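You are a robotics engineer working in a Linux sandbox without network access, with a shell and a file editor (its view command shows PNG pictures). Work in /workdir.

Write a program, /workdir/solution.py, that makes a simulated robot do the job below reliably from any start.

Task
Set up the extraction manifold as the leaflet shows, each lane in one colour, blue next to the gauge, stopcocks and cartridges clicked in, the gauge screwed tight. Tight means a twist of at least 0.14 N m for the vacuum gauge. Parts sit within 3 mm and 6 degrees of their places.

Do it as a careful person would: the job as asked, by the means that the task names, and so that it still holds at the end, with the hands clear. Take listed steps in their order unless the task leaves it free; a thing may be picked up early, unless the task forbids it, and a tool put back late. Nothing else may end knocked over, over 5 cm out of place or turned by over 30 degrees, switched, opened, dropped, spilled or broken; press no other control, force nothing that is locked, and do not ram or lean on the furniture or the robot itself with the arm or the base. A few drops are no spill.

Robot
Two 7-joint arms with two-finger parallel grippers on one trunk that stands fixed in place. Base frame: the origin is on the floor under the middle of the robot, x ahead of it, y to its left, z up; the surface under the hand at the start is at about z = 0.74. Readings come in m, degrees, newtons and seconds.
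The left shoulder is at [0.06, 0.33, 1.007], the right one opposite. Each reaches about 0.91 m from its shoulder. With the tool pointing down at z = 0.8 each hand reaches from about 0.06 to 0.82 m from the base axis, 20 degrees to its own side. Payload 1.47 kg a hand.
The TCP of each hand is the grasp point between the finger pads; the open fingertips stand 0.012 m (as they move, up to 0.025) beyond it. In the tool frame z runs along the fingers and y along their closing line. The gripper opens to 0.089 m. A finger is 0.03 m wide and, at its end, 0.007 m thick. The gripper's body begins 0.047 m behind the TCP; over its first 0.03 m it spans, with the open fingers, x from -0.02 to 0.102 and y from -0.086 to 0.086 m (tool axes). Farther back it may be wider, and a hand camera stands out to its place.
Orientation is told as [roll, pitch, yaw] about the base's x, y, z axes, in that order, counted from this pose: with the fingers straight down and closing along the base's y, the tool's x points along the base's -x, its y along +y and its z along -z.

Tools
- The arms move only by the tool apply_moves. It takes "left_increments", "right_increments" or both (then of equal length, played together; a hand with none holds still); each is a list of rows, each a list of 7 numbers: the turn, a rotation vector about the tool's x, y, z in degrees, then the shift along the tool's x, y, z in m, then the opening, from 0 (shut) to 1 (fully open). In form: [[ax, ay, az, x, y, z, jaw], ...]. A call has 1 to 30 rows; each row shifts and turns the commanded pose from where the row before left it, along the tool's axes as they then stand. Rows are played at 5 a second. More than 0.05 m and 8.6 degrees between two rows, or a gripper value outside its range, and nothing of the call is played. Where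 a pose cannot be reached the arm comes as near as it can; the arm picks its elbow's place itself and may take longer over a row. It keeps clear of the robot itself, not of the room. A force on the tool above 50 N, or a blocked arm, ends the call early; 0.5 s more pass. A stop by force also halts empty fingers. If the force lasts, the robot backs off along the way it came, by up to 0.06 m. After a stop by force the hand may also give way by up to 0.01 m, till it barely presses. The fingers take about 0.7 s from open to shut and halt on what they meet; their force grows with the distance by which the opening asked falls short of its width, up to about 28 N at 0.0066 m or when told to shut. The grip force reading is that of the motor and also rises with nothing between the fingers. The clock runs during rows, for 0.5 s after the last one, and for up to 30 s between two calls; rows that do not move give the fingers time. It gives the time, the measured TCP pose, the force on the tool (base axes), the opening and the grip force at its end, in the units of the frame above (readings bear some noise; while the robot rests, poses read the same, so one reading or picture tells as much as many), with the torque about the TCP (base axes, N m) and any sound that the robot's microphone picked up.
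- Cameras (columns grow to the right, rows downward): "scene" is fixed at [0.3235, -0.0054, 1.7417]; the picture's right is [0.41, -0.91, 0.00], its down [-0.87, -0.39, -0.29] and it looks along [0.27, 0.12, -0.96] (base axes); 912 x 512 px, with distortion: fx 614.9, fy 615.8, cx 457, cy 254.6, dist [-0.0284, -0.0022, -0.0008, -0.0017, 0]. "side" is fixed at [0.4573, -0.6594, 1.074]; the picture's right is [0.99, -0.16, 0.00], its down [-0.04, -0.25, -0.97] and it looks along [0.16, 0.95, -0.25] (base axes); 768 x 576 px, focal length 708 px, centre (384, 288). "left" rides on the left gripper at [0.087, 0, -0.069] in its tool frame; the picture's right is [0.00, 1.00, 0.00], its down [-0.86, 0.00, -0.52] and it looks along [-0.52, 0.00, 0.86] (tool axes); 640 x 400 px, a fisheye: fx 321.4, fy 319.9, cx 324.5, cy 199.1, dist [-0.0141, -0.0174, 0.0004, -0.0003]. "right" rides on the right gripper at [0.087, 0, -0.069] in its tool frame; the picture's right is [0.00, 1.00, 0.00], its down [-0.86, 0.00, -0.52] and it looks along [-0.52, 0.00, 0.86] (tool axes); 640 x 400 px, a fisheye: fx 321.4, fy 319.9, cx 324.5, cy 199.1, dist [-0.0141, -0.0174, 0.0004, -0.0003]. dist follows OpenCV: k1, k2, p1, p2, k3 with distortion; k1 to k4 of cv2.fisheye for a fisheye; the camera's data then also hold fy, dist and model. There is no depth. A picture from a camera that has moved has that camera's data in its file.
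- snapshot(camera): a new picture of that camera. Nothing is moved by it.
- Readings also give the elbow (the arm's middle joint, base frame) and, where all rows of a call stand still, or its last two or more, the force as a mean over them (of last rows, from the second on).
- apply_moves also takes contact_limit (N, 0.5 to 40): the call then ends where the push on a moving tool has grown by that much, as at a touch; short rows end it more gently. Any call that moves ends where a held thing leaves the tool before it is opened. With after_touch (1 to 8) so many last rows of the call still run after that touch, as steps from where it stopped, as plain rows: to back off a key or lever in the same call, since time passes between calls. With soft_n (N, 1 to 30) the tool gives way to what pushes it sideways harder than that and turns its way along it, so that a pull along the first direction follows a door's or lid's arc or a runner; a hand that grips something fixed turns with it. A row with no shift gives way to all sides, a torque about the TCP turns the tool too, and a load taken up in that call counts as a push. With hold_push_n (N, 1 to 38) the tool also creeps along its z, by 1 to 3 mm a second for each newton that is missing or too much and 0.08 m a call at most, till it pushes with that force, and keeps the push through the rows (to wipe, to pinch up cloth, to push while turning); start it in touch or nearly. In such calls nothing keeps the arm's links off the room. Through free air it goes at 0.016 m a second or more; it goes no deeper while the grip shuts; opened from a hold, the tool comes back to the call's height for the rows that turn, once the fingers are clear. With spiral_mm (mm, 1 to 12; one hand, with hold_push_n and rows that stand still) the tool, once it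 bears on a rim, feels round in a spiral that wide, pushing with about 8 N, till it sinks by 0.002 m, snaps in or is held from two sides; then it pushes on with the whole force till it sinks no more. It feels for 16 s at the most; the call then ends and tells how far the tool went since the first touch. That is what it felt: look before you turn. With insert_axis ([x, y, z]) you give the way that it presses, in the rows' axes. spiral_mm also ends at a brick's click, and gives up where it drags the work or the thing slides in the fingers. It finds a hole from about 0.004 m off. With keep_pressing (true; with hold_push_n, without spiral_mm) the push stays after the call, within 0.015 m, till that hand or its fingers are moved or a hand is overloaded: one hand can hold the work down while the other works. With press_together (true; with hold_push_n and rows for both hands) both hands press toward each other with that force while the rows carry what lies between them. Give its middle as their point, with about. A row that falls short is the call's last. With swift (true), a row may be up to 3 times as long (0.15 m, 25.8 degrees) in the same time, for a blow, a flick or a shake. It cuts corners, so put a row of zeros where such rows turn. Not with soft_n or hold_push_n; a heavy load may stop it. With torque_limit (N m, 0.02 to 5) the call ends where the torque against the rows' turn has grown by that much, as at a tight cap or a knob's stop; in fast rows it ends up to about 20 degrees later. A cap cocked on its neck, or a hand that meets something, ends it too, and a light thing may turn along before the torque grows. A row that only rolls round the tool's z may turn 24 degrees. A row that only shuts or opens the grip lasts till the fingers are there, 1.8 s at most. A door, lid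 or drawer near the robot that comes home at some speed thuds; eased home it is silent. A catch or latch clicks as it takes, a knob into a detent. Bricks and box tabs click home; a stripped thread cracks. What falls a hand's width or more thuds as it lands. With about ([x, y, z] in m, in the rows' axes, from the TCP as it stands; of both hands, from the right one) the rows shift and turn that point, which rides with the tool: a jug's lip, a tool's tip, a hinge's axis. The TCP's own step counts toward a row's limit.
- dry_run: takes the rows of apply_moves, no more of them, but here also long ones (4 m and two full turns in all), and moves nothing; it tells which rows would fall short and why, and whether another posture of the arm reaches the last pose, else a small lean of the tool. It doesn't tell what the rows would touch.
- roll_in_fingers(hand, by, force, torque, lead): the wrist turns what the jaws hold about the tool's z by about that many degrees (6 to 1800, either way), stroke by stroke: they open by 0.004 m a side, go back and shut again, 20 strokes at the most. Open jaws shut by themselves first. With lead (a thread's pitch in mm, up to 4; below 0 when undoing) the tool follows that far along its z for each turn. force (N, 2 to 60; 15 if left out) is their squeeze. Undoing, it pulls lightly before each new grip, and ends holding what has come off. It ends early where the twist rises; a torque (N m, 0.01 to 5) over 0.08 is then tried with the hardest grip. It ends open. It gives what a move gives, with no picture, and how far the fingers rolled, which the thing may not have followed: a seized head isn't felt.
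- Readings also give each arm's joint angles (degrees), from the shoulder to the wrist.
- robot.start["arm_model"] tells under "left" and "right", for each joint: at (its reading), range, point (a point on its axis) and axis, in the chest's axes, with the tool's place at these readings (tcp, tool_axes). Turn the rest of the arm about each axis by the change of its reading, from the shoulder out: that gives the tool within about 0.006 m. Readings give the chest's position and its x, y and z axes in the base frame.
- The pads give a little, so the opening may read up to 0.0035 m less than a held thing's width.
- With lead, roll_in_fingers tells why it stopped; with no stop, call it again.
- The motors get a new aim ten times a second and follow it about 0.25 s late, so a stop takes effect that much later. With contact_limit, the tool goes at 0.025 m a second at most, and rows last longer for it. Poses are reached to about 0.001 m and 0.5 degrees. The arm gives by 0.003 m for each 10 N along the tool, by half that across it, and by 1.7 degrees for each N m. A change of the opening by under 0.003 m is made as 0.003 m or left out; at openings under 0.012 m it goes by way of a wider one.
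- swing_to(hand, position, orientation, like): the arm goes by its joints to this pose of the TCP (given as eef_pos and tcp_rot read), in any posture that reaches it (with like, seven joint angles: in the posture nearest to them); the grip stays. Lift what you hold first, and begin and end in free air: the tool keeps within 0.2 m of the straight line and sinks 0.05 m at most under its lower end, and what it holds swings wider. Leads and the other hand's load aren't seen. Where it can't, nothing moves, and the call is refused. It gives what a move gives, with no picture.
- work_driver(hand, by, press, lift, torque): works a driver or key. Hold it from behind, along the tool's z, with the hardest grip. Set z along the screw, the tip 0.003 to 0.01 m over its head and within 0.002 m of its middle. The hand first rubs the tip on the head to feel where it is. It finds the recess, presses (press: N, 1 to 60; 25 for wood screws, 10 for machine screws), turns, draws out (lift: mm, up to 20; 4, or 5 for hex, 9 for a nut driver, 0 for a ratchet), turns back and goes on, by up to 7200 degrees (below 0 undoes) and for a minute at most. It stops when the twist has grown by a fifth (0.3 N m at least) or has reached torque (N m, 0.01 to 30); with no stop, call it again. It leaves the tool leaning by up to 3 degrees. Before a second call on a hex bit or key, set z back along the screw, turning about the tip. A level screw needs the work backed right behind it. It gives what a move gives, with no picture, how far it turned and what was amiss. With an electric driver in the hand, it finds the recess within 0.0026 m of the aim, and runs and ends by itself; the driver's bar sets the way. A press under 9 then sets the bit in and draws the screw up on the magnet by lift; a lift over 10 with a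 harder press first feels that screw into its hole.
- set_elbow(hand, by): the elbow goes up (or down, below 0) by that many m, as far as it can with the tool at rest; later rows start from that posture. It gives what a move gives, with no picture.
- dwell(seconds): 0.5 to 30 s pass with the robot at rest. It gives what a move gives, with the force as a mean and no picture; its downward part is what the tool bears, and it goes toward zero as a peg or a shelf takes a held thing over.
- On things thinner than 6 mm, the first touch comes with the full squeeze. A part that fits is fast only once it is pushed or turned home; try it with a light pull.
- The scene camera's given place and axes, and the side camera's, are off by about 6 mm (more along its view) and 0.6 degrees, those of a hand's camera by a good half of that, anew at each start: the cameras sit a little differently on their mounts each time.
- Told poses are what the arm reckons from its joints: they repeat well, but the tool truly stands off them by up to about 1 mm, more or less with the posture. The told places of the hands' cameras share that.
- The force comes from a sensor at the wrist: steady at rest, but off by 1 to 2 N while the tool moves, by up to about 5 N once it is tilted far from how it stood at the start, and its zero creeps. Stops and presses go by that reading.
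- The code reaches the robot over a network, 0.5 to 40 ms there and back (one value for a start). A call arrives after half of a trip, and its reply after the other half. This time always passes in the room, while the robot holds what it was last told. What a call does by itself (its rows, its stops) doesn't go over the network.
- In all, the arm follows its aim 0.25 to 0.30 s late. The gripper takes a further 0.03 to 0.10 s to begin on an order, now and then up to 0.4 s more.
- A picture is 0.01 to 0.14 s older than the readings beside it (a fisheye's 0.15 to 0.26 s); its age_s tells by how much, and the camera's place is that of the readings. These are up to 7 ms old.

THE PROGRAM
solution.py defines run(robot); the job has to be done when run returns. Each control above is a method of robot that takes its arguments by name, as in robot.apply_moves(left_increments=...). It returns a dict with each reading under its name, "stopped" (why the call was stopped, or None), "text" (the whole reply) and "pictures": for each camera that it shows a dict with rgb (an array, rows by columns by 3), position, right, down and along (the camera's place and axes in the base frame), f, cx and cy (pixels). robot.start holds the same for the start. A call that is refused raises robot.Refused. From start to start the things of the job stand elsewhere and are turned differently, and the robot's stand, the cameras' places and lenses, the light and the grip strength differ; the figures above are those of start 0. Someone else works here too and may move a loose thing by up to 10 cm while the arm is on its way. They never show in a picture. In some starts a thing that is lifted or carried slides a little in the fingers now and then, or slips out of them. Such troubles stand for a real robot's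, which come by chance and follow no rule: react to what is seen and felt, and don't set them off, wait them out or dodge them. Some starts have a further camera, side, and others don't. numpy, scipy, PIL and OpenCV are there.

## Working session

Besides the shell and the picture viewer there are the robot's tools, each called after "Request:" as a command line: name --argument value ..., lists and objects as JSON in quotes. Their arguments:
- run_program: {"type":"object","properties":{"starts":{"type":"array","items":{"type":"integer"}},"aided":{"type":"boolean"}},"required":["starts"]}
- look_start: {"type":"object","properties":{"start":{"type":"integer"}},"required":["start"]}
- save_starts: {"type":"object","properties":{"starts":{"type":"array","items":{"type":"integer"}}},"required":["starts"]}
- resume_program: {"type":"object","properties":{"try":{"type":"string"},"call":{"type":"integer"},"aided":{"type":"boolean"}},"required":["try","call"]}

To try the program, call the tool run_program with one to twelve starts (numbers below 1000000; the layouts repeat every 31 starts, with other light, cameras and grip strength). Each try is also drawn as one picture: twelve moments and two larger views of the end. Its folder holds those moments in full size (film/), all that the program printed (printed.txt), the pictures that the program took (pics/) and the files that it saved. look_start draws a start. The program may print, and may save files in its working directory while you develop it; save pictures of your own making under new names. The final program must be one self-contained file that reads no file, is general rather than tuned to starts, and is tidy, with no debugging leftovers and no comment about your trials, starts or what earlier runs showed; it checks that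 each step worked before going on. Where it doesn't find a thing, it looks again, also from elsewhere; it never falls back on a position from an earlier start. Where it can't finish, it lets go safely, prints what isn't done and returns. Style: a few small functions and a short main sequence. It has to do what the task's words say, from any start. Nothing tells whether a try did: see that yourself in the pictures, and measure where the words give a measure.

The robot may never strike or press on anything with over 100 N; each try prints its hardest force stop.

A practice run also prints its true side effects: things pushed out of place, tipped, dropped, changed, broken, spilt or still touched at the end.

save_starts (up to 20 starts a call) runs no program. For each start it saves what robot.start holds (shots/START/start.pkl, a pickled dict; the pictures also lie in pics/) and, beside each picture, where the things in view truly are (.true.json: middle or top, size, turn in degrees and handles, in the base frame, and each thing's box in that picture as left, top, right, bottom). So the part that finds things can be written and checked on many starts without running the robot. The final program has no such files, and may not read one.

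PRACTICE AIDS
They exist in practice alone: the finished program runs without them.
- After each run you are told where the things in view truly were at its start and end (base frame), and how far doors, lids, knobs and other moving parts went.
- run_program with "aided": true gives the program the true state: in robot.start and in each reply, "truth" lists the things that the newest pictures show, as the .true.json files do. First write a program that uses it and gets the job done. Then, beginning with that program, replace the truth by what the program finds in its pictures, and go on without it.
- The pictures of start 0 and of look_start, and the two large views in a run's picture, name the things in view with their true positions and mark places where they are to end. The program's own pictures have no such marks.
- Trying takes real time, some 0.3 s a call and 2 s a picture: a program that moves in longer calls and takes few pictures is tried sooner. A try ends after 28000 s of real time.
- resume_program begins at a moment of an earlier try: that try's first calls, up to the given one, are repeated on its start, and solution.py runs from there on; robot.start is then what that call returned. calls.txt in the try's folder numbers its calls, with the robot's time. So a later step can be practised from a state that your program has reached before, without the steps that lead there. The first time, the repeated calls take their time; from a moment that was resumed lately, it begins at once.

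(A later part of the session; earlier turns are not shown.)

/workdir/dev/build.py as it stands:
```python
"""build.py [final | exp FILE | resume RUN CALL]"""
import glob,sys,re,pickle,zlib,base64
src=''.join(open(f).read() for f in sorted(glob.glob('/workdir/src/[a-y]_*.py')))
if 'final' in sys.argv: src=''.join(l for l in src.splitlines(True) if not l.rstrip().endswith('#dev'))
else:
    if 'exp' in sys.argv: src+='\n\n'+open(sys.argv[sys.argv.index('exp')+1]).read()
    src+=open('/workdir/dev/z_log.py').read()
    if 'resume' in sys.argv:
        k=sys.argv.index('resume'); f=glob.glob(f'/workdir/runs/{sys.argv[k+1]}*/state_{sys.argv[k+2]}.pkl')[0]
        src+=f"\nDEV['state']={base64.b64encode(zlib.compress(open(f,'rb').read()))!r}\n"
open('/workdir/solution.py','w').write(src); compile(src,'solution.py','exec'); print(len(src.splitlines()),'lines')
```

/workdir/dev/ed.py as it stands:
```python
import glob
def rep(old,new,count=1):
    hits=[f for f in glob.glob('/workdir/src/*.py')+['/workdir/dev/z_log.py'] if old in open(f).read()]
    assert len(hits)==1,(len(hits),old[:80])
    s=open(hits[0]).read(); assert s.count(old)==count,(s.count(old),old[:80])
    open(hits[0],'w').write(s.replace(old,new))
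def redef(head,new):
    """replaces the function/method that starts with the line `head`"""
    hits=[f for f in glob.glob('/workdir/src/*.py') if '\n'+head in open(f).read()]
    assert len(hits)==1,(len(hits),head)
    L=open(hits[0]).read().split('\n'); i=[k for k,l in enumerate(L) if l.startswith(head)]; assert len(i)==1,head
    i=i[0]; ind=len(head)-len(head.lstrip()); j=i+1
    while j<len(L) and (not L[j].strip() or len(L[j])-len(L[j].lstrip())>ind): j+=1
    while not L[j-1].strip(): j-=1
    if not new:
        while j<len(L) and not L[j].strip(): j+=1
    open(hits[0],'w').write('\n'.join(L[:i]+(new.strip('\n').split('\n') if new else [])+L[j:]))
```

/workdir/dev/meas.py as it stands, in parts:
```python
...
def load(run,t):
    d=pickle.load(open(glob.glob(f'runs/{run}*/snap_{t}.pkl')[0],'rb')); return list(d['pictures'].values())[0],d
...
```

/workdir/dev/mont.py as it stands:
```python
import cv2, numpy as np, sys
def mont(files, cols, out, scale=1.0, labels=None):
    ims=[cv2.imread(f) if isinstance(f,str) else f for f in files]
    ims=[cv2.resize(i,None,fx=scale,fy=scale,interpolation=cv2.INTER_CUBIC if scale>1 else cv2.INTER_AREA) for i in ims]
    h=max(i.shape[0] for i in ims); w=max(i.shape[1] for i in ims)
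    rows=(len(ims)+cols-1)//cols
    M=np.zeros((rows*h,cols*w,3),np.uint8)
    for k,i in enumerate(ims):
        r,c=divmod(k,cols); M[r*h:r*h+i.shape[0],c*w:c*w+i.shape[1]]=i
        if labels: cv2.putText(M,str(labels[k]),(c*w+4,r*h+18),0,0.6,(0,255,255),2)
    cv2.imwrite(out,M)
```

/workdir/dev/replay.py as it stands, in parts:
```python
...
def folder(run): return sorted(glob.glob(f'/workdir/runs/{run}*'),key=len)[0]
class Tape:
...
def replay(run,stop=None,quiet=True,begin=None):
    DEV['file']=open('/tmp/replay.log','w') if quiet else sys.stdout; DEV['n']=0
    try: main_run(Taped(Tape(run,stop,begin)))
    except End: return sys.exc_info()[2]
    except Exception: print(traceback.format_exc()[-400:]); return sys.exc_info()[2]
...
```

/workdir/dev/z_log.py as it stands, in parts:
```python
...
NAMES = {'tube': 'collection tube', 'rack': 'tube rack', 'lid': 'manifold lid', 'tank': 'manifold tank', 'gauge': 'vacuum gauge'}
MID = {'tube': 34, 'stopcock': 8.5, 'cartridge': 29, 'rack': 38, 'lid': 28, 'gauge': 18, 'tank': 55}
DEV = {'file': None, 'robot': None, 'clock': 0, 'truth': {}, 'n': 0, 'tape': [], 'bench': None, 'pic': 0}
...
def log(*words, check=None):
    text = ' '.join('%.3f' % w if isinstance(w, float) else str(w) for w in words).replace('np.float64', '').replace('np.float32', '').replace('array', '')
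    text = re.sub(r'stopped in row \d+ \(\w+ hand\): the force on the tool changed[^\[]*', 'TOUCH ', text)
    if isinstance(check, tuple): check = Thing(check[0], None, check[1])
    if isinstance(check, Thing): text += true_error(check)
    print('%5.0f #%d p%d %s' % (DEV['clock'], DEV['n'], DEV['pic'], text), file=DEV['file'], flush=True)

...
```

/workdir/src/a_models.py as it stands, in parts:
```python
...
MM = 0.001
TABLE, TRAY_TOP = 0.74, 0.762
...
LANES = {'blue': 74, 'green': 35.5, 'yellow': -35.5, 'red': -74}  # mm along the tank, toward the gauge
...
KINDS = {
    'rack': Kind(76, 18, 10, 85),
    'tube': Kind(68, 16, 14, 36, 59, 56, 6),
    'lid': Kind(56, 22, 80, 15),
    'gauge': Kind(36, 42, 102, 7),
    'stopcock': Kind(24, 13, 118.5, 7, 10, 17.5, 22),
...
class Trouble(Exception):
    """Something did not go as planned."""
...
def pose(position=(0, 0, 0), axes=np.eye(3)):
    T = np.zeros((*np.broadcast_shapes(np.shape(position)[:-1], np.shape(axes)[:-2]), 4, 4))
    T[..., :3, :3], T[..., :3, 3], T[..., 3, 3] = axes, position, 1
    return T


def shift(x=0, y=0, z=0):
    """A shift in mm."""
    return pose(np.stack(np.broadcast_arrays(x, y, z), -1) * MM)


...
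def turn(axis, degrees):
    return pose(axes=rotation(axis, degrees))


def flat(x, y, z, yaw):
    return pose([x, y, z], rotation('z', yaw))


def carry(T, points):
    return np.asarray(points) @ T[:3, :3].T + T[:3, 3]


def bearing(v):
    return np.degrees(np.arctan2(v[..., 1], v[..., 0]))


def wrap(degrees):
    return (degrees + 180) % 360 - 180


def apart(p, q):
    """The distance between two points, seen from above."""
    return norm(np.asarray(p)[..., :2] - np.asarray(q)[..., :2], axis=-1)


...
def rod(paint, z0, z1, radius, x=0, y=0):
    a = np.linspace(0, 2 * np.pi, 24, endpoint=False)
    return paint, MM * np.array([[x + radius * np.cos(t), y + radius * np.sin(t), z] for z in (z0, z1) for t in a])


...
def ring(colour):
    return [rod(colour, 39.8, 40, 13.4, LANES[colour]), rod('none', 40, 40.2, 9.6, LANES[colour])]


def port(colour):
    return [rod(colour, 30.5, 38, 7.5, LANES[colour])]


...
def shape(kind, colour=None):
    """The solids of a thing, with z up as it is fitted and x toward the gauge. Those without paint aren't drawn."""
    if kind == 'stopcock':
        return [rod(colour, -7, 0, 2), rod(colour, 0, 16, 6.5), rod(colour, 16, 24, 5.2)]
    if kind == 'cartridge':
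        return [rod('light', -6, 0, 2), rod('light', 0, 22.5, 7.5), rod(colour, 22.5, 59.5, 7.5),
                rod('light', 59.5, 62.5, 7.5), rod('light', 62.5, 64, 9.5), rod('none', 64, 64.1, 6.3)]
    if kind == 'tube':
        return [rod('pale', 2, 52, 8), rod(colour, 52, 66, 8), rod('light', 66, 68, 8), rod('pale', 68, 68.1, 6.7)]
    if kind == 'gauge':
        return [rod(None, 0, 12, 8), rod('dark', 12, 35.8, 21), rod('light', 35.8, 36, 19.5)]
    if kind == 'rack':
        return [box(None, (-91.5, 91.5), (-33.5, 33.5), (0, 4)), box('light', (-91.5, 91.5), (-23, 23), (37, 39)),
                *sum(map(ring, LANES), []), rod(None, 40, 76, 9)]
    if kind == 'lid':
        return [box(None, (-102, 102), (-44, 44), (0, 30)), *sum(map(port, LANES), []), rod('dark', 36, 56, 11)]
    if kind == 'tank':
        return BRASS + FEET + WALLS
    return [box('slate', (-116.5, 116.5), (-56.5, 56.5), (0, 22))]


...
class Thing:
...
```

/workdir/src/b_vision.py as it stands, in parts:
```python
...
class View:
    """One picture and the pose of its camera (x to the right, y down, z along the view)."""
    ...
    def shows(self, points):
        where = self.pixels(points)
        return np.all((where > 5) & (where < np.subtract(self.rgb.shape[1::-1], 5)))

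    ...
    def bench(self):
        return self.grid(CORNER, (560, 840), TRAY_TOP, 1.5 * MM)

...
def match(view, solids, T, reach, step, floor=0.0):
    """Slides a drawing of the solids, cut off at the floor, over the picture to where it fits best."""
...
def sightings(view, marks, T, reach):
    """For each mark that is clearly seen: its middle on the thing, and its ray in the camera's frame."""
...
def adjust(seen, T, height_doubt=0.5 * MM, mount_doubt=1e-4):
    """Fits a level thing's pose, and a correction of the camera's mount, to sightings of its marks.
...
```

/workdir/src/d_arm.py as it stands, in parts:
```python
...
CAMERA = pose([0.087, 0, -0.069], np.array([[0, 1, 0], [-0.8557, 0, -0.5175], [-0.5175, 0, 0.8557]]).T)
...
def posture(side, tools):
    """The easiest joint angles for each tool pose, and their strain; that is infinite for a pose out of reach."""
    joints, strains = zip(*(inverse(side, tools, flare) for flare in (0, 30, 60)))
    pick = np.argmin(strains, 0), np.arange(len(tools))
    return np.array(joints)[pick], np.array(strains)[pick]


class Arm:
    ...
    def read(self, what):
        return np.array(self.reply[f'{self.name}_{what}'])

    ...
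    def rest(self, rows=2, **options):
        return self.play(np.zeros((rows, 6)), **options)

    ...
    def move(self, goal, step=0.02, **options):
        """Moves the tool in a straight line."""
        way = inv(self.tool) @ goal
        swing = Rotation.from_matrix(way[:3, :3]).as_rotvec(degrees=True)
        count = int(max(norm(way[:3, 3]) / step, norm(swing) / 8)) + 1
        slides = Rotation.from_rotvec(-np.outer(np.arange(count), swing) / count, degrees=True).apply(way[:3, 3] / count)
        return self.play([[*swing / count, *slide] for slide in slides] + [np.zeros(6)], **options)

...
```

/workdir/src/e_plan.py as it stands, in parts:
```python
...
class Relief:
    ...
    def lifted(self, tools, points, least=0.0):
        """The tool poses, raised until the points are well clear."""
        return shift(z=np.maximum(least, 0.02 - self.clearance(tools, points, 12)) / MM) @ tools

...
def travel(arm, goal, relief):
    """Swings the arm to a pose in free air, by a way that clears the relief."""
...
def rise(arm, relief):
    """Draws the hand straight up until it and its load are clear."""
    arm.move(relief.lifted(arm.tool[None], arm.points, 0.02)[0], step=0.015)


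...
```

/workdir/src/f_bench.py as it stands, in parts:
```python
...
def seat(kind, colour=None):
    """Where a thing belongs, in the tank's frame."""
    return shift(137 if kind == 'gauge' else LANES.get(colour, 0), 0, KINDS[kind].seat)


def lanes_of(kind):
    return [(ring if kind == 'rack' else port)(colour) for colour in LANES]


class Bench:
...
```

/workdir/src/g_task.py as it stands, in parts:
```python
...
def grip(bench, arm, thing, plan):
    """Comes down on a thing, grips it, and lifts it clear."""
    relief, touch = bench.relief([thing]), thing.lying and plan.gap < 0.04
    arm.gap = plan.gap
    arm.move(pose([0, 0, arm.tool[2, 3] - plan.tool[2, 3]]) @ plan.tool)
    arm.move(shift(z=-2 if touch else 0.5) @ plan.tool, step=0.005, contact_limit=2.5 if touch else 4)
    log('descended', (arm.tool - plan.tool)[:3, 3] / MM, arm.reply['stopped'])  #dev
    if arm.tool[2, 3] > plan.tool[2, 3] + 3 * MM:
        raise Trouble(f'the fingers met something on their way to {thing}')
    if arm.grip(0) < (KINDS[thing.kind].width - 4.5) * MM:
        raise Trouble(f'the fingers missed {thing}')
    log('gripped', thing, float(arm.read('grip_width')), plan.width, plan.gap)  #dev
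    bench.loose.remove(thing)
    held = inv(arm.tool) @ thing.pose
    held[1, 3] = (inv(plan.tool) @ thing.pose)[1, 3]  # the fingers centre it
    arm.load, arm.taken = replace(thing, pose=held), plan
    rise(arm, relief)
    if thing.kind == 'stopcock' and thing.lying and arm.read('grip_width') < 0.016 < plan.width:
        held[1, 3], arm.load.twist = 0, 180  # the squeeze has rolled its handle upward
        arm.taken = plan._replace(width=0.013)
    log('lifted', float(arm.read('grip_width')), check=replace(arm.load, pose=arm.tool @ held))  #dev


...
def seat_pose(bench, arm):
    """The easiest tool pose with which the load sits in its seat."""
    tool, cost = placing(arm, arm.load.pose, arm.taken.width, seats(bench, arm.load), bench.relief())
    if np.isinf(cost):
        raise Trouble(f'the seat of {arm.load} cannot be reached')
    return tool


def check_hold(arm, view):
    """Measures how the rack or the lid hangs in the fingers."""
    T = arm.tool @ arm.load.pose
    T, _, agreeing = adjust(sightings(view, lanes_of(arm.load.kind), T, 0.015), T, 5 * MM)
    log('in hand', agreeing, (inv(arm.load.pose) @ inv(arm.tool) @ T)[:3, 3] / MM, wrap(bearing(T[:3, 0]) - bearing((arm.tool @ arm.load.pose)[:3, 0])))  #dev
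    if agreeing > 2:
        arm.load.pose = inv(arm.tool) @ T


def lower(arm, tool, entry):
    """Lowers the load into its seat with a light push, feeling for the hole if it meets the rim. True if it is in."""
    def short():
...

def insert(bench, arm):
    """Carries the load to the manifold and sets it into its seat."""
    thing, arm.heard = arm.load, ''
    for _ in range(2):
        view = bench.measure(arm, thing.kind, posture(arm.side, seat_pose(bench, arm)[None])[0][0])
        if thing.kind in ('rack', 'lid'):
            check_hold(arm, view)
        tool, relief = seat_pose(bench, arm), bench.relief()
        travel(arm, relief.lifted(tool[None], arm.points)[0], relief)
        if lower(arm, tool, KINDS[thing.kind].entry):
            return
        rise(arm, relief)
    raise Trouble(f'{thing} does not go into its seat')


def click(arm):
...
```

```bash
cd /workdir/dev && cat > w6.py <<'E'
from replay import *
import replay as RP, copy
run=sys.argv[1]; OUT=[]; LAST={}
_m=Bench.measure
def measure(s,arm,kind=None,then=None):
    v=_m(s,arm,kind,then); LAST.update(pic=v.picture,camera=v.camera,tool=arm.tool,truth=dict(DEV['truth']),n=DEV['n']); return v
Bench.measure=measure
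_l=RP.lower
def lower(arm,tool,entry):
    b=BENCH[-1]; rec=dict(run=run,n=DEV['n'],load=vars(copy.deepcopy(arm.load)),target=tool,tank=b.tank.pose.copy(),arm=arm.name,view=dict(LAST),width=float(arm.read('grip_width')),taken=tuple(arm.taken),mount=arm.mount)
    _mv=Arm.move; steps=[]
    def mv(s,*a,**k):
        r=_mv(s,*a,**k); steps.append((s.tool,dict(DEV['truth']))); return r
    Arm.move=mv
    try: r=_l(arm,tool,entry)
    finally: Arm.move=_mv
    rec.update(steps=steps,calls=DEV['n']-rec['n']); OUT.append(rec); return r
RP.lower=lower
replay(run); pickle.dump(OUT,open(f'/tmp/ins_{run}.pkl','wb')); print(run,len(OUT))
E
(python3 w6.py 021_start52; python3 w6.py 021_start44) & (python3 w6.py 021_start35; python3 w6.py 021_start47); wait
cat > w7.py <<'E'
from replay import *
def name(t): return ((t.colour+' ') if t.colour else '')+NAMES.get(t.kind,t.kind)
def true_axis_point(t,truth,T):
    tr=truth[name(t)]; c=np.array(tr['centre'])
    if t.kind=='stopcock': c=c-(T@turn('z',t.twist))[:3,0]*0.00335
    return c
R=[r for f in sorted(glob.glob('/tmp/ins_*.pkl')) for r in pickle.load(open(f,'rb'))]
if __name__=='__main__':
  for kind in ('tube','gauge','stopcock','cartridge'):
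    for r in R:
        t=Thing(**r['load'])
        if t.kind!=kind: continue
        tool,truth=r['steps'][0]; T=tool@t.pose
        hand=carry(T,[0,0,MID[kind]*MM])-true_axis_point(t,truth,T)
        b=truth[{'tube':'tube rack','gauge':'manifold tank'}.get(kind,'manifold lid')]
        B=flat(*b['centre'][:2],TABLE,b['yaw'])@shift(-24*(kind=='gauge'))
        se=(r['tank']@seat(kind,t.colour))[:3,3]-(B@seat(kind,t.colour))[:3,3]
        tr=(tool-r['target'])[:3,3]
        print(r['run'][-2:],kind[:4],(t.colour or ' ')[0],r['arm'][0],'z%.1f'%tool[2,2],'x',tool[:2,0].round(1),'hand',(hand/MM).round(1),'tool',(tool[:3,:3].T@hand/MM).round(1),'seat',(se[:2]/MM).round(1),'trk',(tr[:2]/MM).round(1),'MISS',((se+tr-hand)[:2]/MM).round(1),r['calls'],'t%d'%truth[name(t)]['tilt'])
E
python3 w7.py | sed -E 's/ +/ /g; s/\[ /[/g; s/ \]/]/g'
```

```text
The manifold is set up.
021_start35 15
Trouble: the rack does not go into its seat.
The manifold is set up.
021_start52 17
The manifold is set up.
021_start47 15
The manifold is set up.
021_start44 15
35 tube b r z-1.0 x [-0. 1.] hand [0. -2.1 -0.4] tool [-2.1 -0. 0.5] seat [-0.2 -0.4] trk [-0.2 -0.3] MISS [-0.4 1.3] 3 t0
35 tube g r z-1.0 x [0. -1.] hand [-0.6 2.5 0.1] tool [-2.5 0.6 0.3] seat [0.4 0.5] trk [-0.5 0.2] MISS [0.5 -1.7] 3 t0
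35 tube y r z-1.0 x [0.5 0.9] hand [-0.7 -2.1 -0.5] tool [-2.2 0.4 0.5] seat [0.9 -0.5] trk [0.2 -0.2] MISS [1.8 1.4] 4 t0
35 tube r r z-1.0 x [-0. 1.] hand [0. -1.5 -0.4] tool [-1.5 0. 0.4] seat [1.5 0.5] trk [-0.2 0.] MISS [1.3 2.] 4 t0
44 tube b r z-1.0 x [-0. 1.] hand [0.6 -2.1 0.1] tool [-2.1 0.6 -0.1] seat [-0.5 -0.2] trk [-0.1 0.1] MISS [-1.2 2.] 3 t0
44 tube g r z-1.0 x [-0. 1.] hand [-0.5 -1.5 0.5] tool [-1.4 -0.5 -0.8] seat [-0.8 -0.1] trk [-0.7 0.2] MISS [-1. 1.5] 3 t0
44 tube y r z-1.0 x [-0.3 1.] hand [0.1 -2.1 -0.3] tool [-2. -0.5 0.3] seat [-1.2 -1.1] trk [-0.4 -0.6] MISS [-1.7 0.3] 3 t0
44 tube r r z-1.0 x [-0. 1.] hand [0.4 -1.3 0.5] tool [-1.3 0.4 -0.5] seat [0.5 -0.5] trk [0.8 0.1] MISS [0.8 1.] 3 t0
47 tube b r z-1.0 x [0.3 0.9] hand [-1.3 -2.7 0.4] tool [-2.9 -0.3 -0.4] seat [-1. -0.9] trk [-0.9 -0.5] MISS [-0.7 1.3] 3 t0
47 tube g r z-1.0 x [-0.1 -1.] hand [0. 0.9 0.5] tool [-1. 0. -0.3] seat [0.6 -1.3] trk [-0.5 0.8] MISS [0.1 -1.5] 3 t0
47 tube y r z-1.0 x [-0.1 -1.] hand [-0.8 0.3 0.4] tool [-0.2 0.8 -0.4] seat [-0.5 -2.4] trk [-0.4 0.7] MISS [-0.2 -2.1] 3 t0
47 tube r r z-1.0 x [0.3 0.9] hand [-0. -1.8 -0.2] tool [-1.7 0.6 0.2] seat [0. -2.1] trk [0.4 -0.2] MISS [0.4 -0.5] 3 t0
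52 tube b r z-1.0 x [0.1 1.] hand [0. -1.5 -0.6] tool [-1.5 0.2 0.6] seat [-1.5 -0.] trk [0.2 0.1] MISS [-1.4 1.5] 3 t0
52 tube g r z-1.0 x [0.2 -1.] hand [-0.6 1.4 0.1] tool [-1.5 0.3 0.2] seat [0.3 -0.3] trk [0.3 0.1] MISS [1.1 -1.7] 3 t0
52 tube y r z-1.0 x [0.2 -1.] hand [-0.7 1.5 -0.6] tool [-1.6 0.4 0.6] seat [0.6 -0.6] trk [-0.4 0.7] MISS [0.8 -1.4] 3 t0
52 tube r r z-1.0 x [-0.1 -1.] hand [-0.3 2.5 0.2] tool [-2.4 0.5 -0.2] seat [0.6 -0.9] trk [-0.4 -0.3] MISS [0.5 -3.6] 3 t0
35 gaug r z-1.0 x [1. -0.2] hand [-1. 0. -0.2] tool [-1. 0.2 0.2] seat [0. -0.1] trk [-0. -0.9] MISS [1. -1.] 5 t0
44 gaug r z-1.0 x [1. -0.3] hand [-0.7 0.1 -0.5] tool [-0.7 0.1 0.5] seat [0.7 -0.4] trk [-0.5 0.6] MISS [0.9 0.] 4 t0
47 gaug r z-1.0 x [0.8 -0.6] hand [-1.6 -0.2 0.4] tool [-1.2 1.1 -0.4] seat [-0.5 -2.4] trk [0.4 -0.8] MISS [1.5 -3.] 5 t0
52 gaug r z-1.0 x [0.9 -0.3] hand [-0.9 0.4 -0.1] tool [-0.9 -0.1 0.1] seat [-0.3 -1.4] trk [0.2 0.5] MISS [0.8 -1.3] 5 t0
35 stop g r z-1.0 x [1. 0.] hand [-1.4 0.2 -0.2] tool [-1.4 -0.2 0.2] seat [0.7 -0.3] trk [0.2 0.] MISS [2.3 -0.4] 5 t1
35 stop y r z-0.0 x [0. -0.] hand [0.9 0.4 0.8] tool [0.8 -0.5 0.8] seat [-0.2 -0.] trk [0.3 -0.3] MISS [-0.8 -0.7] 3 t1
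35 stop b r z-0.0 x [-0. 0.] hand [-0.2 -0.1 0.6] tool [0.6 -0.2 0.1] seat [-0.7 0.5] trk [0.3 0.2] MISS [-0.3 0.8] 4 t1
35 stop r r z0.0 x [0. 0.] hand [0.1 0.5 1.7] tool [-1.7 0.4 0.2] seat [-0.3 -0.7] trk [0.4 -0.2] MISS [0. -1.4] 3 t0
44 stop g r z-1.0 x [1. 0.] hand [-2.2 -0.3 0.2] tool [-2.1 0.3 -0.6] seat [0.3 0.] trk [-0.1 0.2] MISS [2.4 0.5] 5 t1
44 stop y r z0.0 x [0. -0.] hand [0.2 -0.1 0.6] tool [-0.6 -0.1 0.2] seat [0.9 -0.] trk [0.3 0.1] MISS [1.1 0.1] 4 t1
44 stop b r z0.0 x [0. -0.] hand [-0. -0.1 -0.5] tool [-0.5 -0.1 0.] seat [-1. 0.3] trk [0.1 -0.2] MISS [-0.8 0.2] 3 t1
44 stop r r z-1.0 x [-1. -0.1] hand [1.3 0. -0.1] tool [-1.3 -0.2 0.1] seat [0.8 -0.3] trk [0.2 -0.2] MISS [-0.3 -0.5] 4 t0
47 stop g r z-1.0 x [0.9 -0.4] hand [-1.3 -0.1 0.7] tool [-1.1 0.6 -0.7] seat [0.5 -1.6] trk [-0.6 0.5] MISS [1.3 -1.] 5 t0
47 stop y r z-0.0 x [0. -0.] hand [0. 0.5 -2.8] tool [-2.8 -0.2 -0.5] seat [0.3 -1.2] trk [0.7 0.2] MISS [0.9 -1.6] 3 t0
47 stop b r z-0.9 x [0.9 -0.1] hand [-0.5 -1.2 0.4] tool [-0.5 1.2 -0.2] seat [0.7 -2.1] trk [0.1 0.1] MISS [1.4 -0.7] 5 t1
47 stop r r z-1.0 x [-0.8 0.6] hand [0.8 -1.6 0.3] tool [-1.7 -0.7 -0.3] seat [0.1 -0.3] trk [-0.3 0.4] MISS [-1. 1.7] 5 t1
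52 stop g r z-0.0 x [-0. 0.] hand [0.1 -0.4 -1.4] tool [-1.4 -0.3 -0.3] seat [-0.9 0.4] trk [0.8 -0.] MISS [-0.1 0.8] 4 t1
52 stop y r z-0.0 x [-0. 0.] hand [-0. 0.1 0.9] tool [-0.9 0.1 -0.] seat [-0.3 0.5] trk [-0.6 0.1] MISS [-0.9 0.6] 4 t0
52 stop b r z0.0 x [-0. 0.] hand [0.1 0.1 0.8] tool [-0.8 -0.2 -0.1] seat [0.2 0.1] trk [0.1 0.6] MISS [0.2 0.6] 5 t0
52 stop r r z0.0 x [0. 0.] hand [-1. 0.4 1.2] tool [-1.2 0.5 -1.] seat [-1.2 -0.5] trk [0. -0.] MISS [-0.1 -1.] 3 t1
35 cart b r z-1.0 x [-1. 0.3] hand [1.2 -0.5 0.2] tool [-1.3 -0.2 0.] seat [-0.7 0.2] trk [0. 0.1] MISS [-1.9 0.9] 4 t0
35 cart g r z-0.0 x [0. -0.] hand [1.3 -0.1 -1.3] tool [-1.3 -0.3 1.4] seat [0.5 0.5] trk [-0.2 -0.1] MISS [-1. 0.5] 4 t1
35 cart y r z-0.0 x [0. -0.] hand [-0.2 0.1 0.7] tool [-0.7 0. 0.2] seat [0.2 0.1] trk [-0.4 0.4] MISS [-0. 0.4] 4 t1
35 cart r r z-1.0 x [0.5 -0.9] hand [-1.1 0.8 0.1] tool [-1.2 0.5 -0.1] seat [0.3 0.3] trk [-0.3 -0.7] MISS [1.1 -1.1] 4 t0
44 cart b r z-0.4 x [0.3 -0.2] hand [0.7 -0.9 0.3] tool [0.2 0.3 -1.1] seat [0.2 -0.2] trk [0.2 -0.7] MISS [-0.2 0.1] 4 t1
44 cart g r z-1.0 x [0.5 -0.9] hand [-0.9 0.8 -0.6] tool [-1.2 0.4 0.6] seat [0.6 0.3] trk [-0. 0.1] MISS [1.4 -0.5] 4 t0
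44 cart y r z-0.0 x [-0. 0.] hand [0.1 -0.1 -0.9] tool [-0.9 -0. -0.1] seat [-0.7 -0.4] trk [0.4 -0.1] MISS [-0.3 -0.4] 4 t0
44 cart r r z-0.0 x [0. 0.] hand [0.3 -0.1 -0.2] tool [-0.2 0.1 0.3] seat [1.3 -0.9] trk [0.3 -0.2] MISS [1.3 -1.1] 4 t0
47 cart b r z-1.0 x [-0.8 0.6] hand [-0.3 -0.9 -0.2] tool [-0.3 -0.9 0.2] seat [-0.2 -0.3] trk [0.2 -0.6] MISS [0.3 0.1] 4 t0
47 cart g r z-1.0 x [-0.2 1.] hand [-0.3 -2.2 0.3] tool [-2.1 -0.7 -0.3] seat [-0.7 -0.3] trk [0.1 -0.4] MISS [-0.4 1.5] 4 t0
47 cart y r z0.1 x [0.1 -0.1] hand [1.7 -1.3 -1.] tool [-0.7 0.1 -2.2] seat [-1. 0.] trk [0.1 0.1] MISS [-2.6 1.4] 5 t0
47 cart r r z-1.0 x [-0.2 1.] hand [0.7 -1.3 -0.8] tool [-1.4 0.5 0.8] seat [-0.7 -0.9] trk [0.2 0.7] MISS [-1.3 1.1] 4 t1
52 cart b r z-1.0 x [-0.9 0.3] hand [1.1 -0.3 -0.3] tool [-1. 0.1 0.5] seat [-0.8 1.1] trk [0.6 0.] MISS [-1.3 1.3] 4 t1
52 cart g r z-0.0 x [0. -0.] hand [-0.3 0.1 -0.7] tool [-0.7 0. -0.3] seat [0.7 0.3] trk [-0.3 0.2] MISS [0.7 0.3] 4 t0
52 cart y r z-1.0 x [1. -0.1] hand [-2.3 0.7 0.4] tool [-2.3 -0.5 -0.4] seat [-0.1 -0.2] trk [0. -0.3] MISS [2.2 -1.3] 4 t0
52 cart r r z-1.0 x [0.4 -0.9] hand [-1.8 1.2 -0.2] tool [-1.8 1.1 0.2] seat [-0.4 -0.5] trk [-0.2 0.2] MISS [1.2 -1.6] 4 t0
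```

```bash
cd /workdir/dev && cat > w8.py <<'E'
import re,glob,numpy as np
np.set_printoptions(precision=2,suppress=True)
v=lambda s:np.array([float(x) for x in s.split()])
rows={}
for f in sorted(glob.glob('/workdir/runs/021*/log.txt')+glob.glob('/workdir/runs/018*/log.txt')):
    for l in open(f):
        if 'calibrate' in l and False: print(l.strip()[:150])
        if ' hover ' in l and '[err' in l: hov=v(re.search(r'\[err \[(.*?)\]',l)[1]); kind=[k for k in('tube','rack','lid','gauge','stopcock','cartridge') if k in l][0]
        if ' plan ' in l: x,z=[v(a) for a in re.findall(r'\[(.*?)\]',l)]; hand=l.split()[4]
        if ' descended ' in l: d=v(re.search(r'\[(.*?)\]',l)[1])
        if ' lifted ' in l and '[err' in l and z[2]<-0.97:
            e=v(re.search(r'\[err \[(.*?)\]',l)[1]); y=np.cross(z,x)
            if abs(e).max()<6: rows.setdefault((kind,hand),[]).append([hov@x,hov@y,hov[2],e@x,e@y,e[2]])
for k,r in rows.items(): print(k,len(r),'hover',np.mean(r,0)[:3],np.std(r,0)[:3],'lifted',np.mean(r,0)[3:],np.std(r,0)[3:])
E
python3 w8.py; grep -h calibrate ../runs/021*/log.txt | awk 'NR%2==0' | sed -E 's/ +/ /g' | cut -c1-140
```

```text
('rack', 'left') 9 hover [-0.56 -0.14  0.  ] [0.5  0.43 0.  ] lifted [-0.06 -0.21 -0.02] [0.54 0.36 0.31]
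('tube', 'right') 32 hover [-1.6   0.14  0.  ] [0.68 0.53 0.  ] lifted [-1.71  0.04  0.02] [0.84 0.69 0.28]
('lid', 'left') 7 hover [-0.6  0.2  0. ] [0.7  0.55 0.  ] lifted [-0.41 -0.09 -0.03] [0.75 0.38 0.17]
('gauge', 'right') 8 hover [-1.26 -0.36  0.  ] [0.61 0.42 0.  ] lifted [-1.15  0.24  0.12] [0.66 0.63 0.18]
('stopcock', 'right') 45 hover [-1.06 -0.14  0.76] [0.43 0.55 0.3 ] lifted [-0.79  0.11  0.21] [0.75 0.53 0.6 ]
('cartridge', 'right') 20 hover [-1.1  -0.14  0.23] [0.56 0.67 0.25] lifted [-0.92 -0.12 -0.21] [0.68 0.57 0.28]
('stopcock', 'left') 1 hover [-0.42 -0.25  0.9 ] [0. 0. 0.] lifted [-1.48 -0.6   0.1 ] [0. 0. 0.]
 20 #12 p4 calibrate left 12 12 [ 1.351 -0.333 -4.867] [ 0.069 0.061 -0.007] [err [ 0.4 1. -0. ] yaw 0.2]
 104 #63 p13 calibrate right 12 12 [ 2.98 -2.315 -9.115] [-0.348 0.126 -0.003] [err [ 0.2 0. -0. ] yaw 0.0]
 20 #12 p4 calibrate left 12 12 [ 1.993 1.813 -4.226] [-0.24 0.047 -0.027] [err [-0.1 0.6 -0. ] yaw 0.0]
 106 #63 p13 calibrate right 12 12 [ 1.409 2.214 -6.039] [-0.612 0.142 0.049] [err [-0.6 -0.4 -0. ] yaw 0.4]
 21 #12 p4 calibrate left 12 12 [ 0.886 -1.635 -1.594] [-0.051 -0.037 -0.049] [err [-0.1 0.1 0. ] yaw 0.4]
 105 #63 p13 calibrate right 12 12 [ 3.08 3.171 -9.135] [ 0.021 0.031 -0.07 ] [err [-0.8 -1.3 -0. ] yaw 0.1]
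 22 #13 p4 calibrate left 12 12 [ 3.568 0.747 -3.442] [-0.126 0.205 0.041] [err [ 0.1 0.2 -0. ] yaw 0.1]
 193 #110 p18 calibrate right 12 12 [ 1.875 -1.145 -6.254] [-0.052 0.136 0.026] [err [-0.6 -0.3 -0. ] yaw -0.4]
```

```bash
cd /workdir/dev && cat > w9.py <<'E'
"""truth-based calibration of the hand cameras from all pictures of a run"""
from replay import *
def data(run):
    t=Tape(run); last=sorted(glob.glob(folder(run)+'/state_*.pkl'),key=lambda f:int(f.split('_')[-1][:-4])); mounts=pickle.load(open(last[-1],'rb'))['mounts']
    prev=None; out=[]
    for i,(name,k,r) in enumerate(t.tape):
        if isinstance(r,str): continue
        if name!='snapshot': prev=r; continue
        cam=k['camera']
        if cam!='right': continue
        a=Arm(t,cam); a.reply=prev; v=View(r['pictures'][cam],a.tool@mounts[1]); tr={x['name']:x for x in r['truth']}
        marks=[]
        rk,lid=tr.get('tube rack'),tr.get('manifold lid'); closed=lid and lid['centre'][2]>0.84
        for c in LANES:
            tb=tr.get(c+' collection tube'); sc=tr.get(c+' stopcock'); ca=tr.get(c+' cartridge')
            if tb and tb['tilt']==0 and abs(tb['centre'][2]-0.78)<0.0015: marks.append(('tubeT',shape('tube',c),pose([*tb['centre'][:2],0.746])))
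            if ca and ca['tilt']==0 and abs(ca['centre'][2]-0.781)<0.0015: marks.append(('cartT',shape('cartridge',c)[2:],pose([*ca['centre'][:2],0.752])))
            if rk and not closed and abs(rk['centre'][2]-0.788)<0.002 and not(tb and apart(tb['centre'],rk['centre'])<0.09): marks.append(('ring',ring(c),flat(*rk['centre'][:2],0.75,rk['yaw'])))
            if closed and not(sc and apart(sc['centre'],lid['centre'])<0.09): marks.append(('port',port(c),flat(*lid['centre'][:2],0.82,lid['yaw'])))
        for kind,mark,T in marks:
            mid=carry(T,np.mean([p.mean(0) for _,p in mark],0))
            if not v.shows(mid) or norm(mid-v.eye)>0.3: continue
            m=match(v,mark,T,0.005,0.5*MM)
            if m.score>0.6:
                seen=mid+(m.pose-T)[:3,3]; ray=carry(inv(v.camera),seen)
                out.append((kind,i+1,v.camera,mid,ray/norm(ray),a.tool,a.tool[:3,:3].T@(seen-mid)/MM))
    return out,mounts[1]
for run in sys.argv[1:]:
    D,mount=data(run); pickle.dump((D,mount),open(f'/tmp/cal_{run}.pkl','wb'))
E
python3 w9.py 021_start52 021_start44 & python3 w9.py 021_start35 021_start47; wait
cat > w10.py <<'E'
from replay import *
for f in sorted(glob.glob('/tmp/cal_021*')):
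    D,mount=pickle.load(open(f,'rb')); kinds=['ring','tubeT','cartT','port']
    print(f,len(D))
    for k in kinds:
        for lo,hi in ((0,0.16),(0.16,0.22),(0.22,0.3)):
            e=[d[6][:2] for d in D if d[0]==k and lo<norm(d[3]-d[2][:3,3])<hi and norm(carry(inv(d[5]),d[3])[:2])<0.045]
            if len(e)>1: print('  ',k,lo,len(e),np.mean(e,0).round(1),end=';')
    def res(x):
        M=pose(x[:3]*MM,Rotation.from_rotvec(x[3:6],degrees=True).as_matrix()); out=[]
        for k,n,cam,mid,ray,tool,_ in D:
            p=carry(inv(cam@M),mid+[0,0,x[6+kinds.index(k)]*MM]); out+=list((p-ray*norm(p))/MM)
        return np.r_[out,x[6:]*[3,0.3,0.3,0.3]]
    s=least_squares(res,np.zeros(10),loss='soft_l1'); M=inv(CAMERA)@mount
    print('\n   online',(M[:3,3]/MM).round(1),Rotation.from_matrix(M[:3,:3]).as_rotvec(degrees=True).round(2),'change',s.x.round(2),'rms',res(np.zeros(10)).std().round(2),s.fun.std().round(2))
E
python3 w10.py
```

```text
/tmp/cal_021_start35.pkl 90
   ring 0.16 5 [-0.2 -0.3];   ring 0.22 3 [0.1 0. ];   tubeT 0.16 5 [-1.8  0.2];   cartT 0.16 4 [-1.3  0.2];   port 0.16 5 [-1.   0.3];
   online [ 3.  -2.3 -9.1] [-0.35  0.13 -0.  ] change [ 0.3  -0.79  1.82 -0.19 -0.16  0.17 -0.02  2.14  1.22  0.69] rms 0.81 0.32
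/tmp/cal_021_start44.pkl 83
   ring 0.16 6 [-0.3 -0.3];   ring 0.22 2 [-0.2  0.2];   tubeT 0.16 4 [-1.2 -0.1];   cartT 0.16 4 [-0.9  0.1];   port 0.16 5 [-0.9  0.2];
   online [ 1.4  2.2 -6. ] [-0.61  0.14  0.05] change [-0.12 -0.36  1.35 -0.07  0.06  0.05 -0.05  2.13  1.18  1.06] rms 0.76 0.41
/tmp/cal_021_start47.pkl 110
   ring 0.16 5 [-0.3  0.4];   ring 0.22 3 [-0.5  0.4];   tubeT 0.16 4 [-1.   0.4];   cartT 0 2 [-0.9  0.9];   cartT 0.16 8 [-0.9 -0.1];   cartT 0.22 2 [-1.3 -0.4];   port 0.16 5 [-0.7 -0.8];
   online [ 3.1  3.2 -9.1] [ 0.02  0.03 -0.07] change [-0.84 -1.11  1.89 -0.22  0.2  -0.15 -0.13  1.46  1.04 -0.18] rms 0.97 0.7
/tmp/cal_021_start52.pkl 112
   ring 0.16 5 [-0.5  0. ];   ring 0.22 3 [-0.2 -0.2];   tubeT 0.16 4 [-2.1  0.2];   cartT 0.16 6 [-0.5 -0. ];   cartT 0.22 3 [0.1 0.6];   port 0.16 6 [-0.4  0.5];
   online [ 1.9 -1.1 -6.3] [-0.05  0.14  0.03] change [-0.02 -1.03  2.2  -0.24 -0.08  0.17 -0.05  1.9   0.52  0.38] rms 0.91 0.47
```

```bash
cd /workdir/dev && cat > w11.py <<'E'
import re,glob,sys,numpy as np
rows={}
for f in sorted(sum((glob.glob(f'/workdir/runs/{p}*/log.txt') for p in sys.argv[1:]),[])):
    cur=None
    for l in open(f):
        if '=====' in l: kind=l.split()[-1]
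        if '  lower ' in l:
            if cur is None: cur=[]; rows.setdefault(kind,[]).append(cur)
            cur.append('%.1f%s'%(float(re.search(r'\[(.*?)\]',l)[1].split()[2]),'' if 'TOUCH' in l else 'n' if 'None' in l else 's')+'*'*('snap' in l))
        elif 'text:' not in l: cur=None
for k,r in rows.items(): print(k,' | '.join(sorted((' '.join(c) for c in r),key=lambda s:float(re.match(r'-?[\d.]+',s)[0]))))
E
python3 w11.py 018 021
```

```text
rack 0.5 | 0.6 | 0.7 | 0.7 | 0.9 | 1.0 | 1.2 | 1.6 | 84.1 84.1 79.6n | 90.0 88.8 83.4s
tube -1.0 | -0.3 | -0.2 | -0.2 | -0.1 | -0.1 | -0.1 | -0.1 | 0.0 | 0.0 | 0.0 | -0.0 | -0.0 | 0.0 | 0.0 | 0.1 | 0.1 | 0.1 | 0.2 | 0.3 | 0.3 | 0.3 | 0.4 | 0.4 | 0.4 | 31.7 0.2 | 31.8 -0.1 | 32.7 -0.1 | 33.3 -0.0 | 33.6 -0.0 | 33.8 0.2 | 33.8 -0.1
lid 1.1 | 1.7 | 1.8 | 2.2 | 2.2 | 4.4 2.7 | 10.4 2.1 | 11.8 2.2
gauge 6.6 1.3 | 7.9 1.1 | 8.0 1.3 | 8.1 0.8 | 8.8 8.8 0.9s | 8.9 8.9 1.0s | 9.0 8.1 0.0n | 9.0 9.0 0.8s
stopcock -1.5 | -0.9 | 0.1 | 0.7 | 1.6 | 1.9 | 2.3 | 3.5 3.2 | 3.8 3.1 | 4.8 0.9 | 5.0 1.1 | 5.2 2.0 | 5.2 5.2 -0.9n | 5.4 0.5 | 5.5 5.6 1.8s* | 5.5 5.5 -1.7n | 5.6 5.6 0.5s | 5.6 1.9 | 5.9 5.9 -0.2n | 6.0 5.0 1.5s | 6.4 6.4 -1.1s | 6.6 2.3 | 6.7 6.4 0.8s | 23.6 23.5 23.5n | 24.1 24.0 23.7n
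cartridge 4.1 1.9 | 4.4 1.9 | 4.4 2.2 | 4.7 2.3 | 4.8 2.2 | 4.9 2.6 | 4.9 2.3 | 4.9 2.3 | 4.9 5.1 1.4s | 5.1 2.3 | 5.2 2.5 | 5.3 2.7 | 5.4 4.1 | 5.5 2.7 | 5.6 2.0 | 5.6 2.6 | 5.6 2.3 | 6.0 3.2 | 6.0 3.3 | 7.0 3.9
```

```bash
cd /workdir/dev && python3 - <<'E'
from ed import *
rep("return [rod(colour, 39.8, 40, 13.4, LANES[colour]), rod('none', 40, 40.2, 9.6, LANES[colour])]","return [rod(colour, 38.6, 38.8, 13.4, LANES[colour]), rod('none', 38.8, 39, 9.6, LANES[colour])]")
rep("(-23, 23), (37, 39))","(-23, 23), (36.5, 38.5))")
redef('def check_hold(','''
def check_hold(arm, view):
    """Measures how the rack or the lid hangs in the fingers. One that has slid hangs askew, and has to be gripped anew."""
    T = arm.tool @ arm.load.pose
    seen, _, agreeing = adjust(sightings(view, lanes_of(arm.load.kind), T, 0.015), T, 5 * MM)
    log('in hand', agreeing, (inv(T) @ seen)[:3, 3] / MM, wrap(bearing(seen[:3, 0]) - bearing(T[:3, 0])))  #dev
    if agreeing > 1:
        arm.load.pose = inv(arm.tool) @ seen
        if apart(seen[:3, 3], T[:3, 3]) > 2.5 * MM or abs(wrap(bearing(seen[:3, 0]) - bearing(T[:3, 0]))) > 2:
            raise Trouble(f'{arm.load} has slid in the fingers')
''')
redef('def lower(','''
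def lower(arm, tool, entry, spiral):
    """Lowers the load into its seat with a light push, feeling for the hole if it meets the rim. True if it is in."""
    def short():
        log('  lower', (arm.tool - tool)[:3, 3] / MM, arm.reply['stopped'], arm.read('ft_force'), arm.heard, check=replace(arm.load, pose=arm.tool @ arm.load.pose))  #dev
        return (arm.tool[2, 3] - tool[2, 3]) / MM

    def push(force):
        arm.move(shift(z=-6) @ tool, step=0.002 if entry < 20 else 0.004, contact_limit=force)
        return short()

    arm.rest(1)
    arm.move(shift(z=entry + 7) @ tool, step=0.005, contact_limit=4)
    touch, slack = push(4), max(4.5, entry / 4)
    if touch < 2.5 or push(9) < max(slack, min(touch - 1.5, 7)):
        return True
    if spiral:
        arm.rest(hold_push_n=8, spiral_mm=spiral, insert_axis=(-arm.tool[2, :3]).tolist())
    return short() < slack + 0.5 or 'snap' in arm.heard
''')
redef('def insert(','''
def insert(bench, arm):
    """Carries the load to the manifold and sets it into its seat."""
    thing, arm.heard, large = arm.load, '', arm.load.kind in ('rack', 'lid')
    for spiral in (2.5, 4.5):
        view = bench.measure(arm, thing.kind, posture(arm.side, seat_pose(bench, arm)[None])[0][0])
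        if large:
            check_hold(arm, view)
        tool, relief = seat_pose(bench, arm), bench.relief()
        travel(arm, relief.lifted(tool[None], arm.points)[0], relief)
        if lower(arm, tool, KINDS[thing.kind].entry, 0 if large else spiral):
            return
        rise(arm, relief)
    raise Trouble(f'{thing} does not go into its seat')
''')
E
cd .. && python3 dev/build.py
```

```text
1585 lines
```

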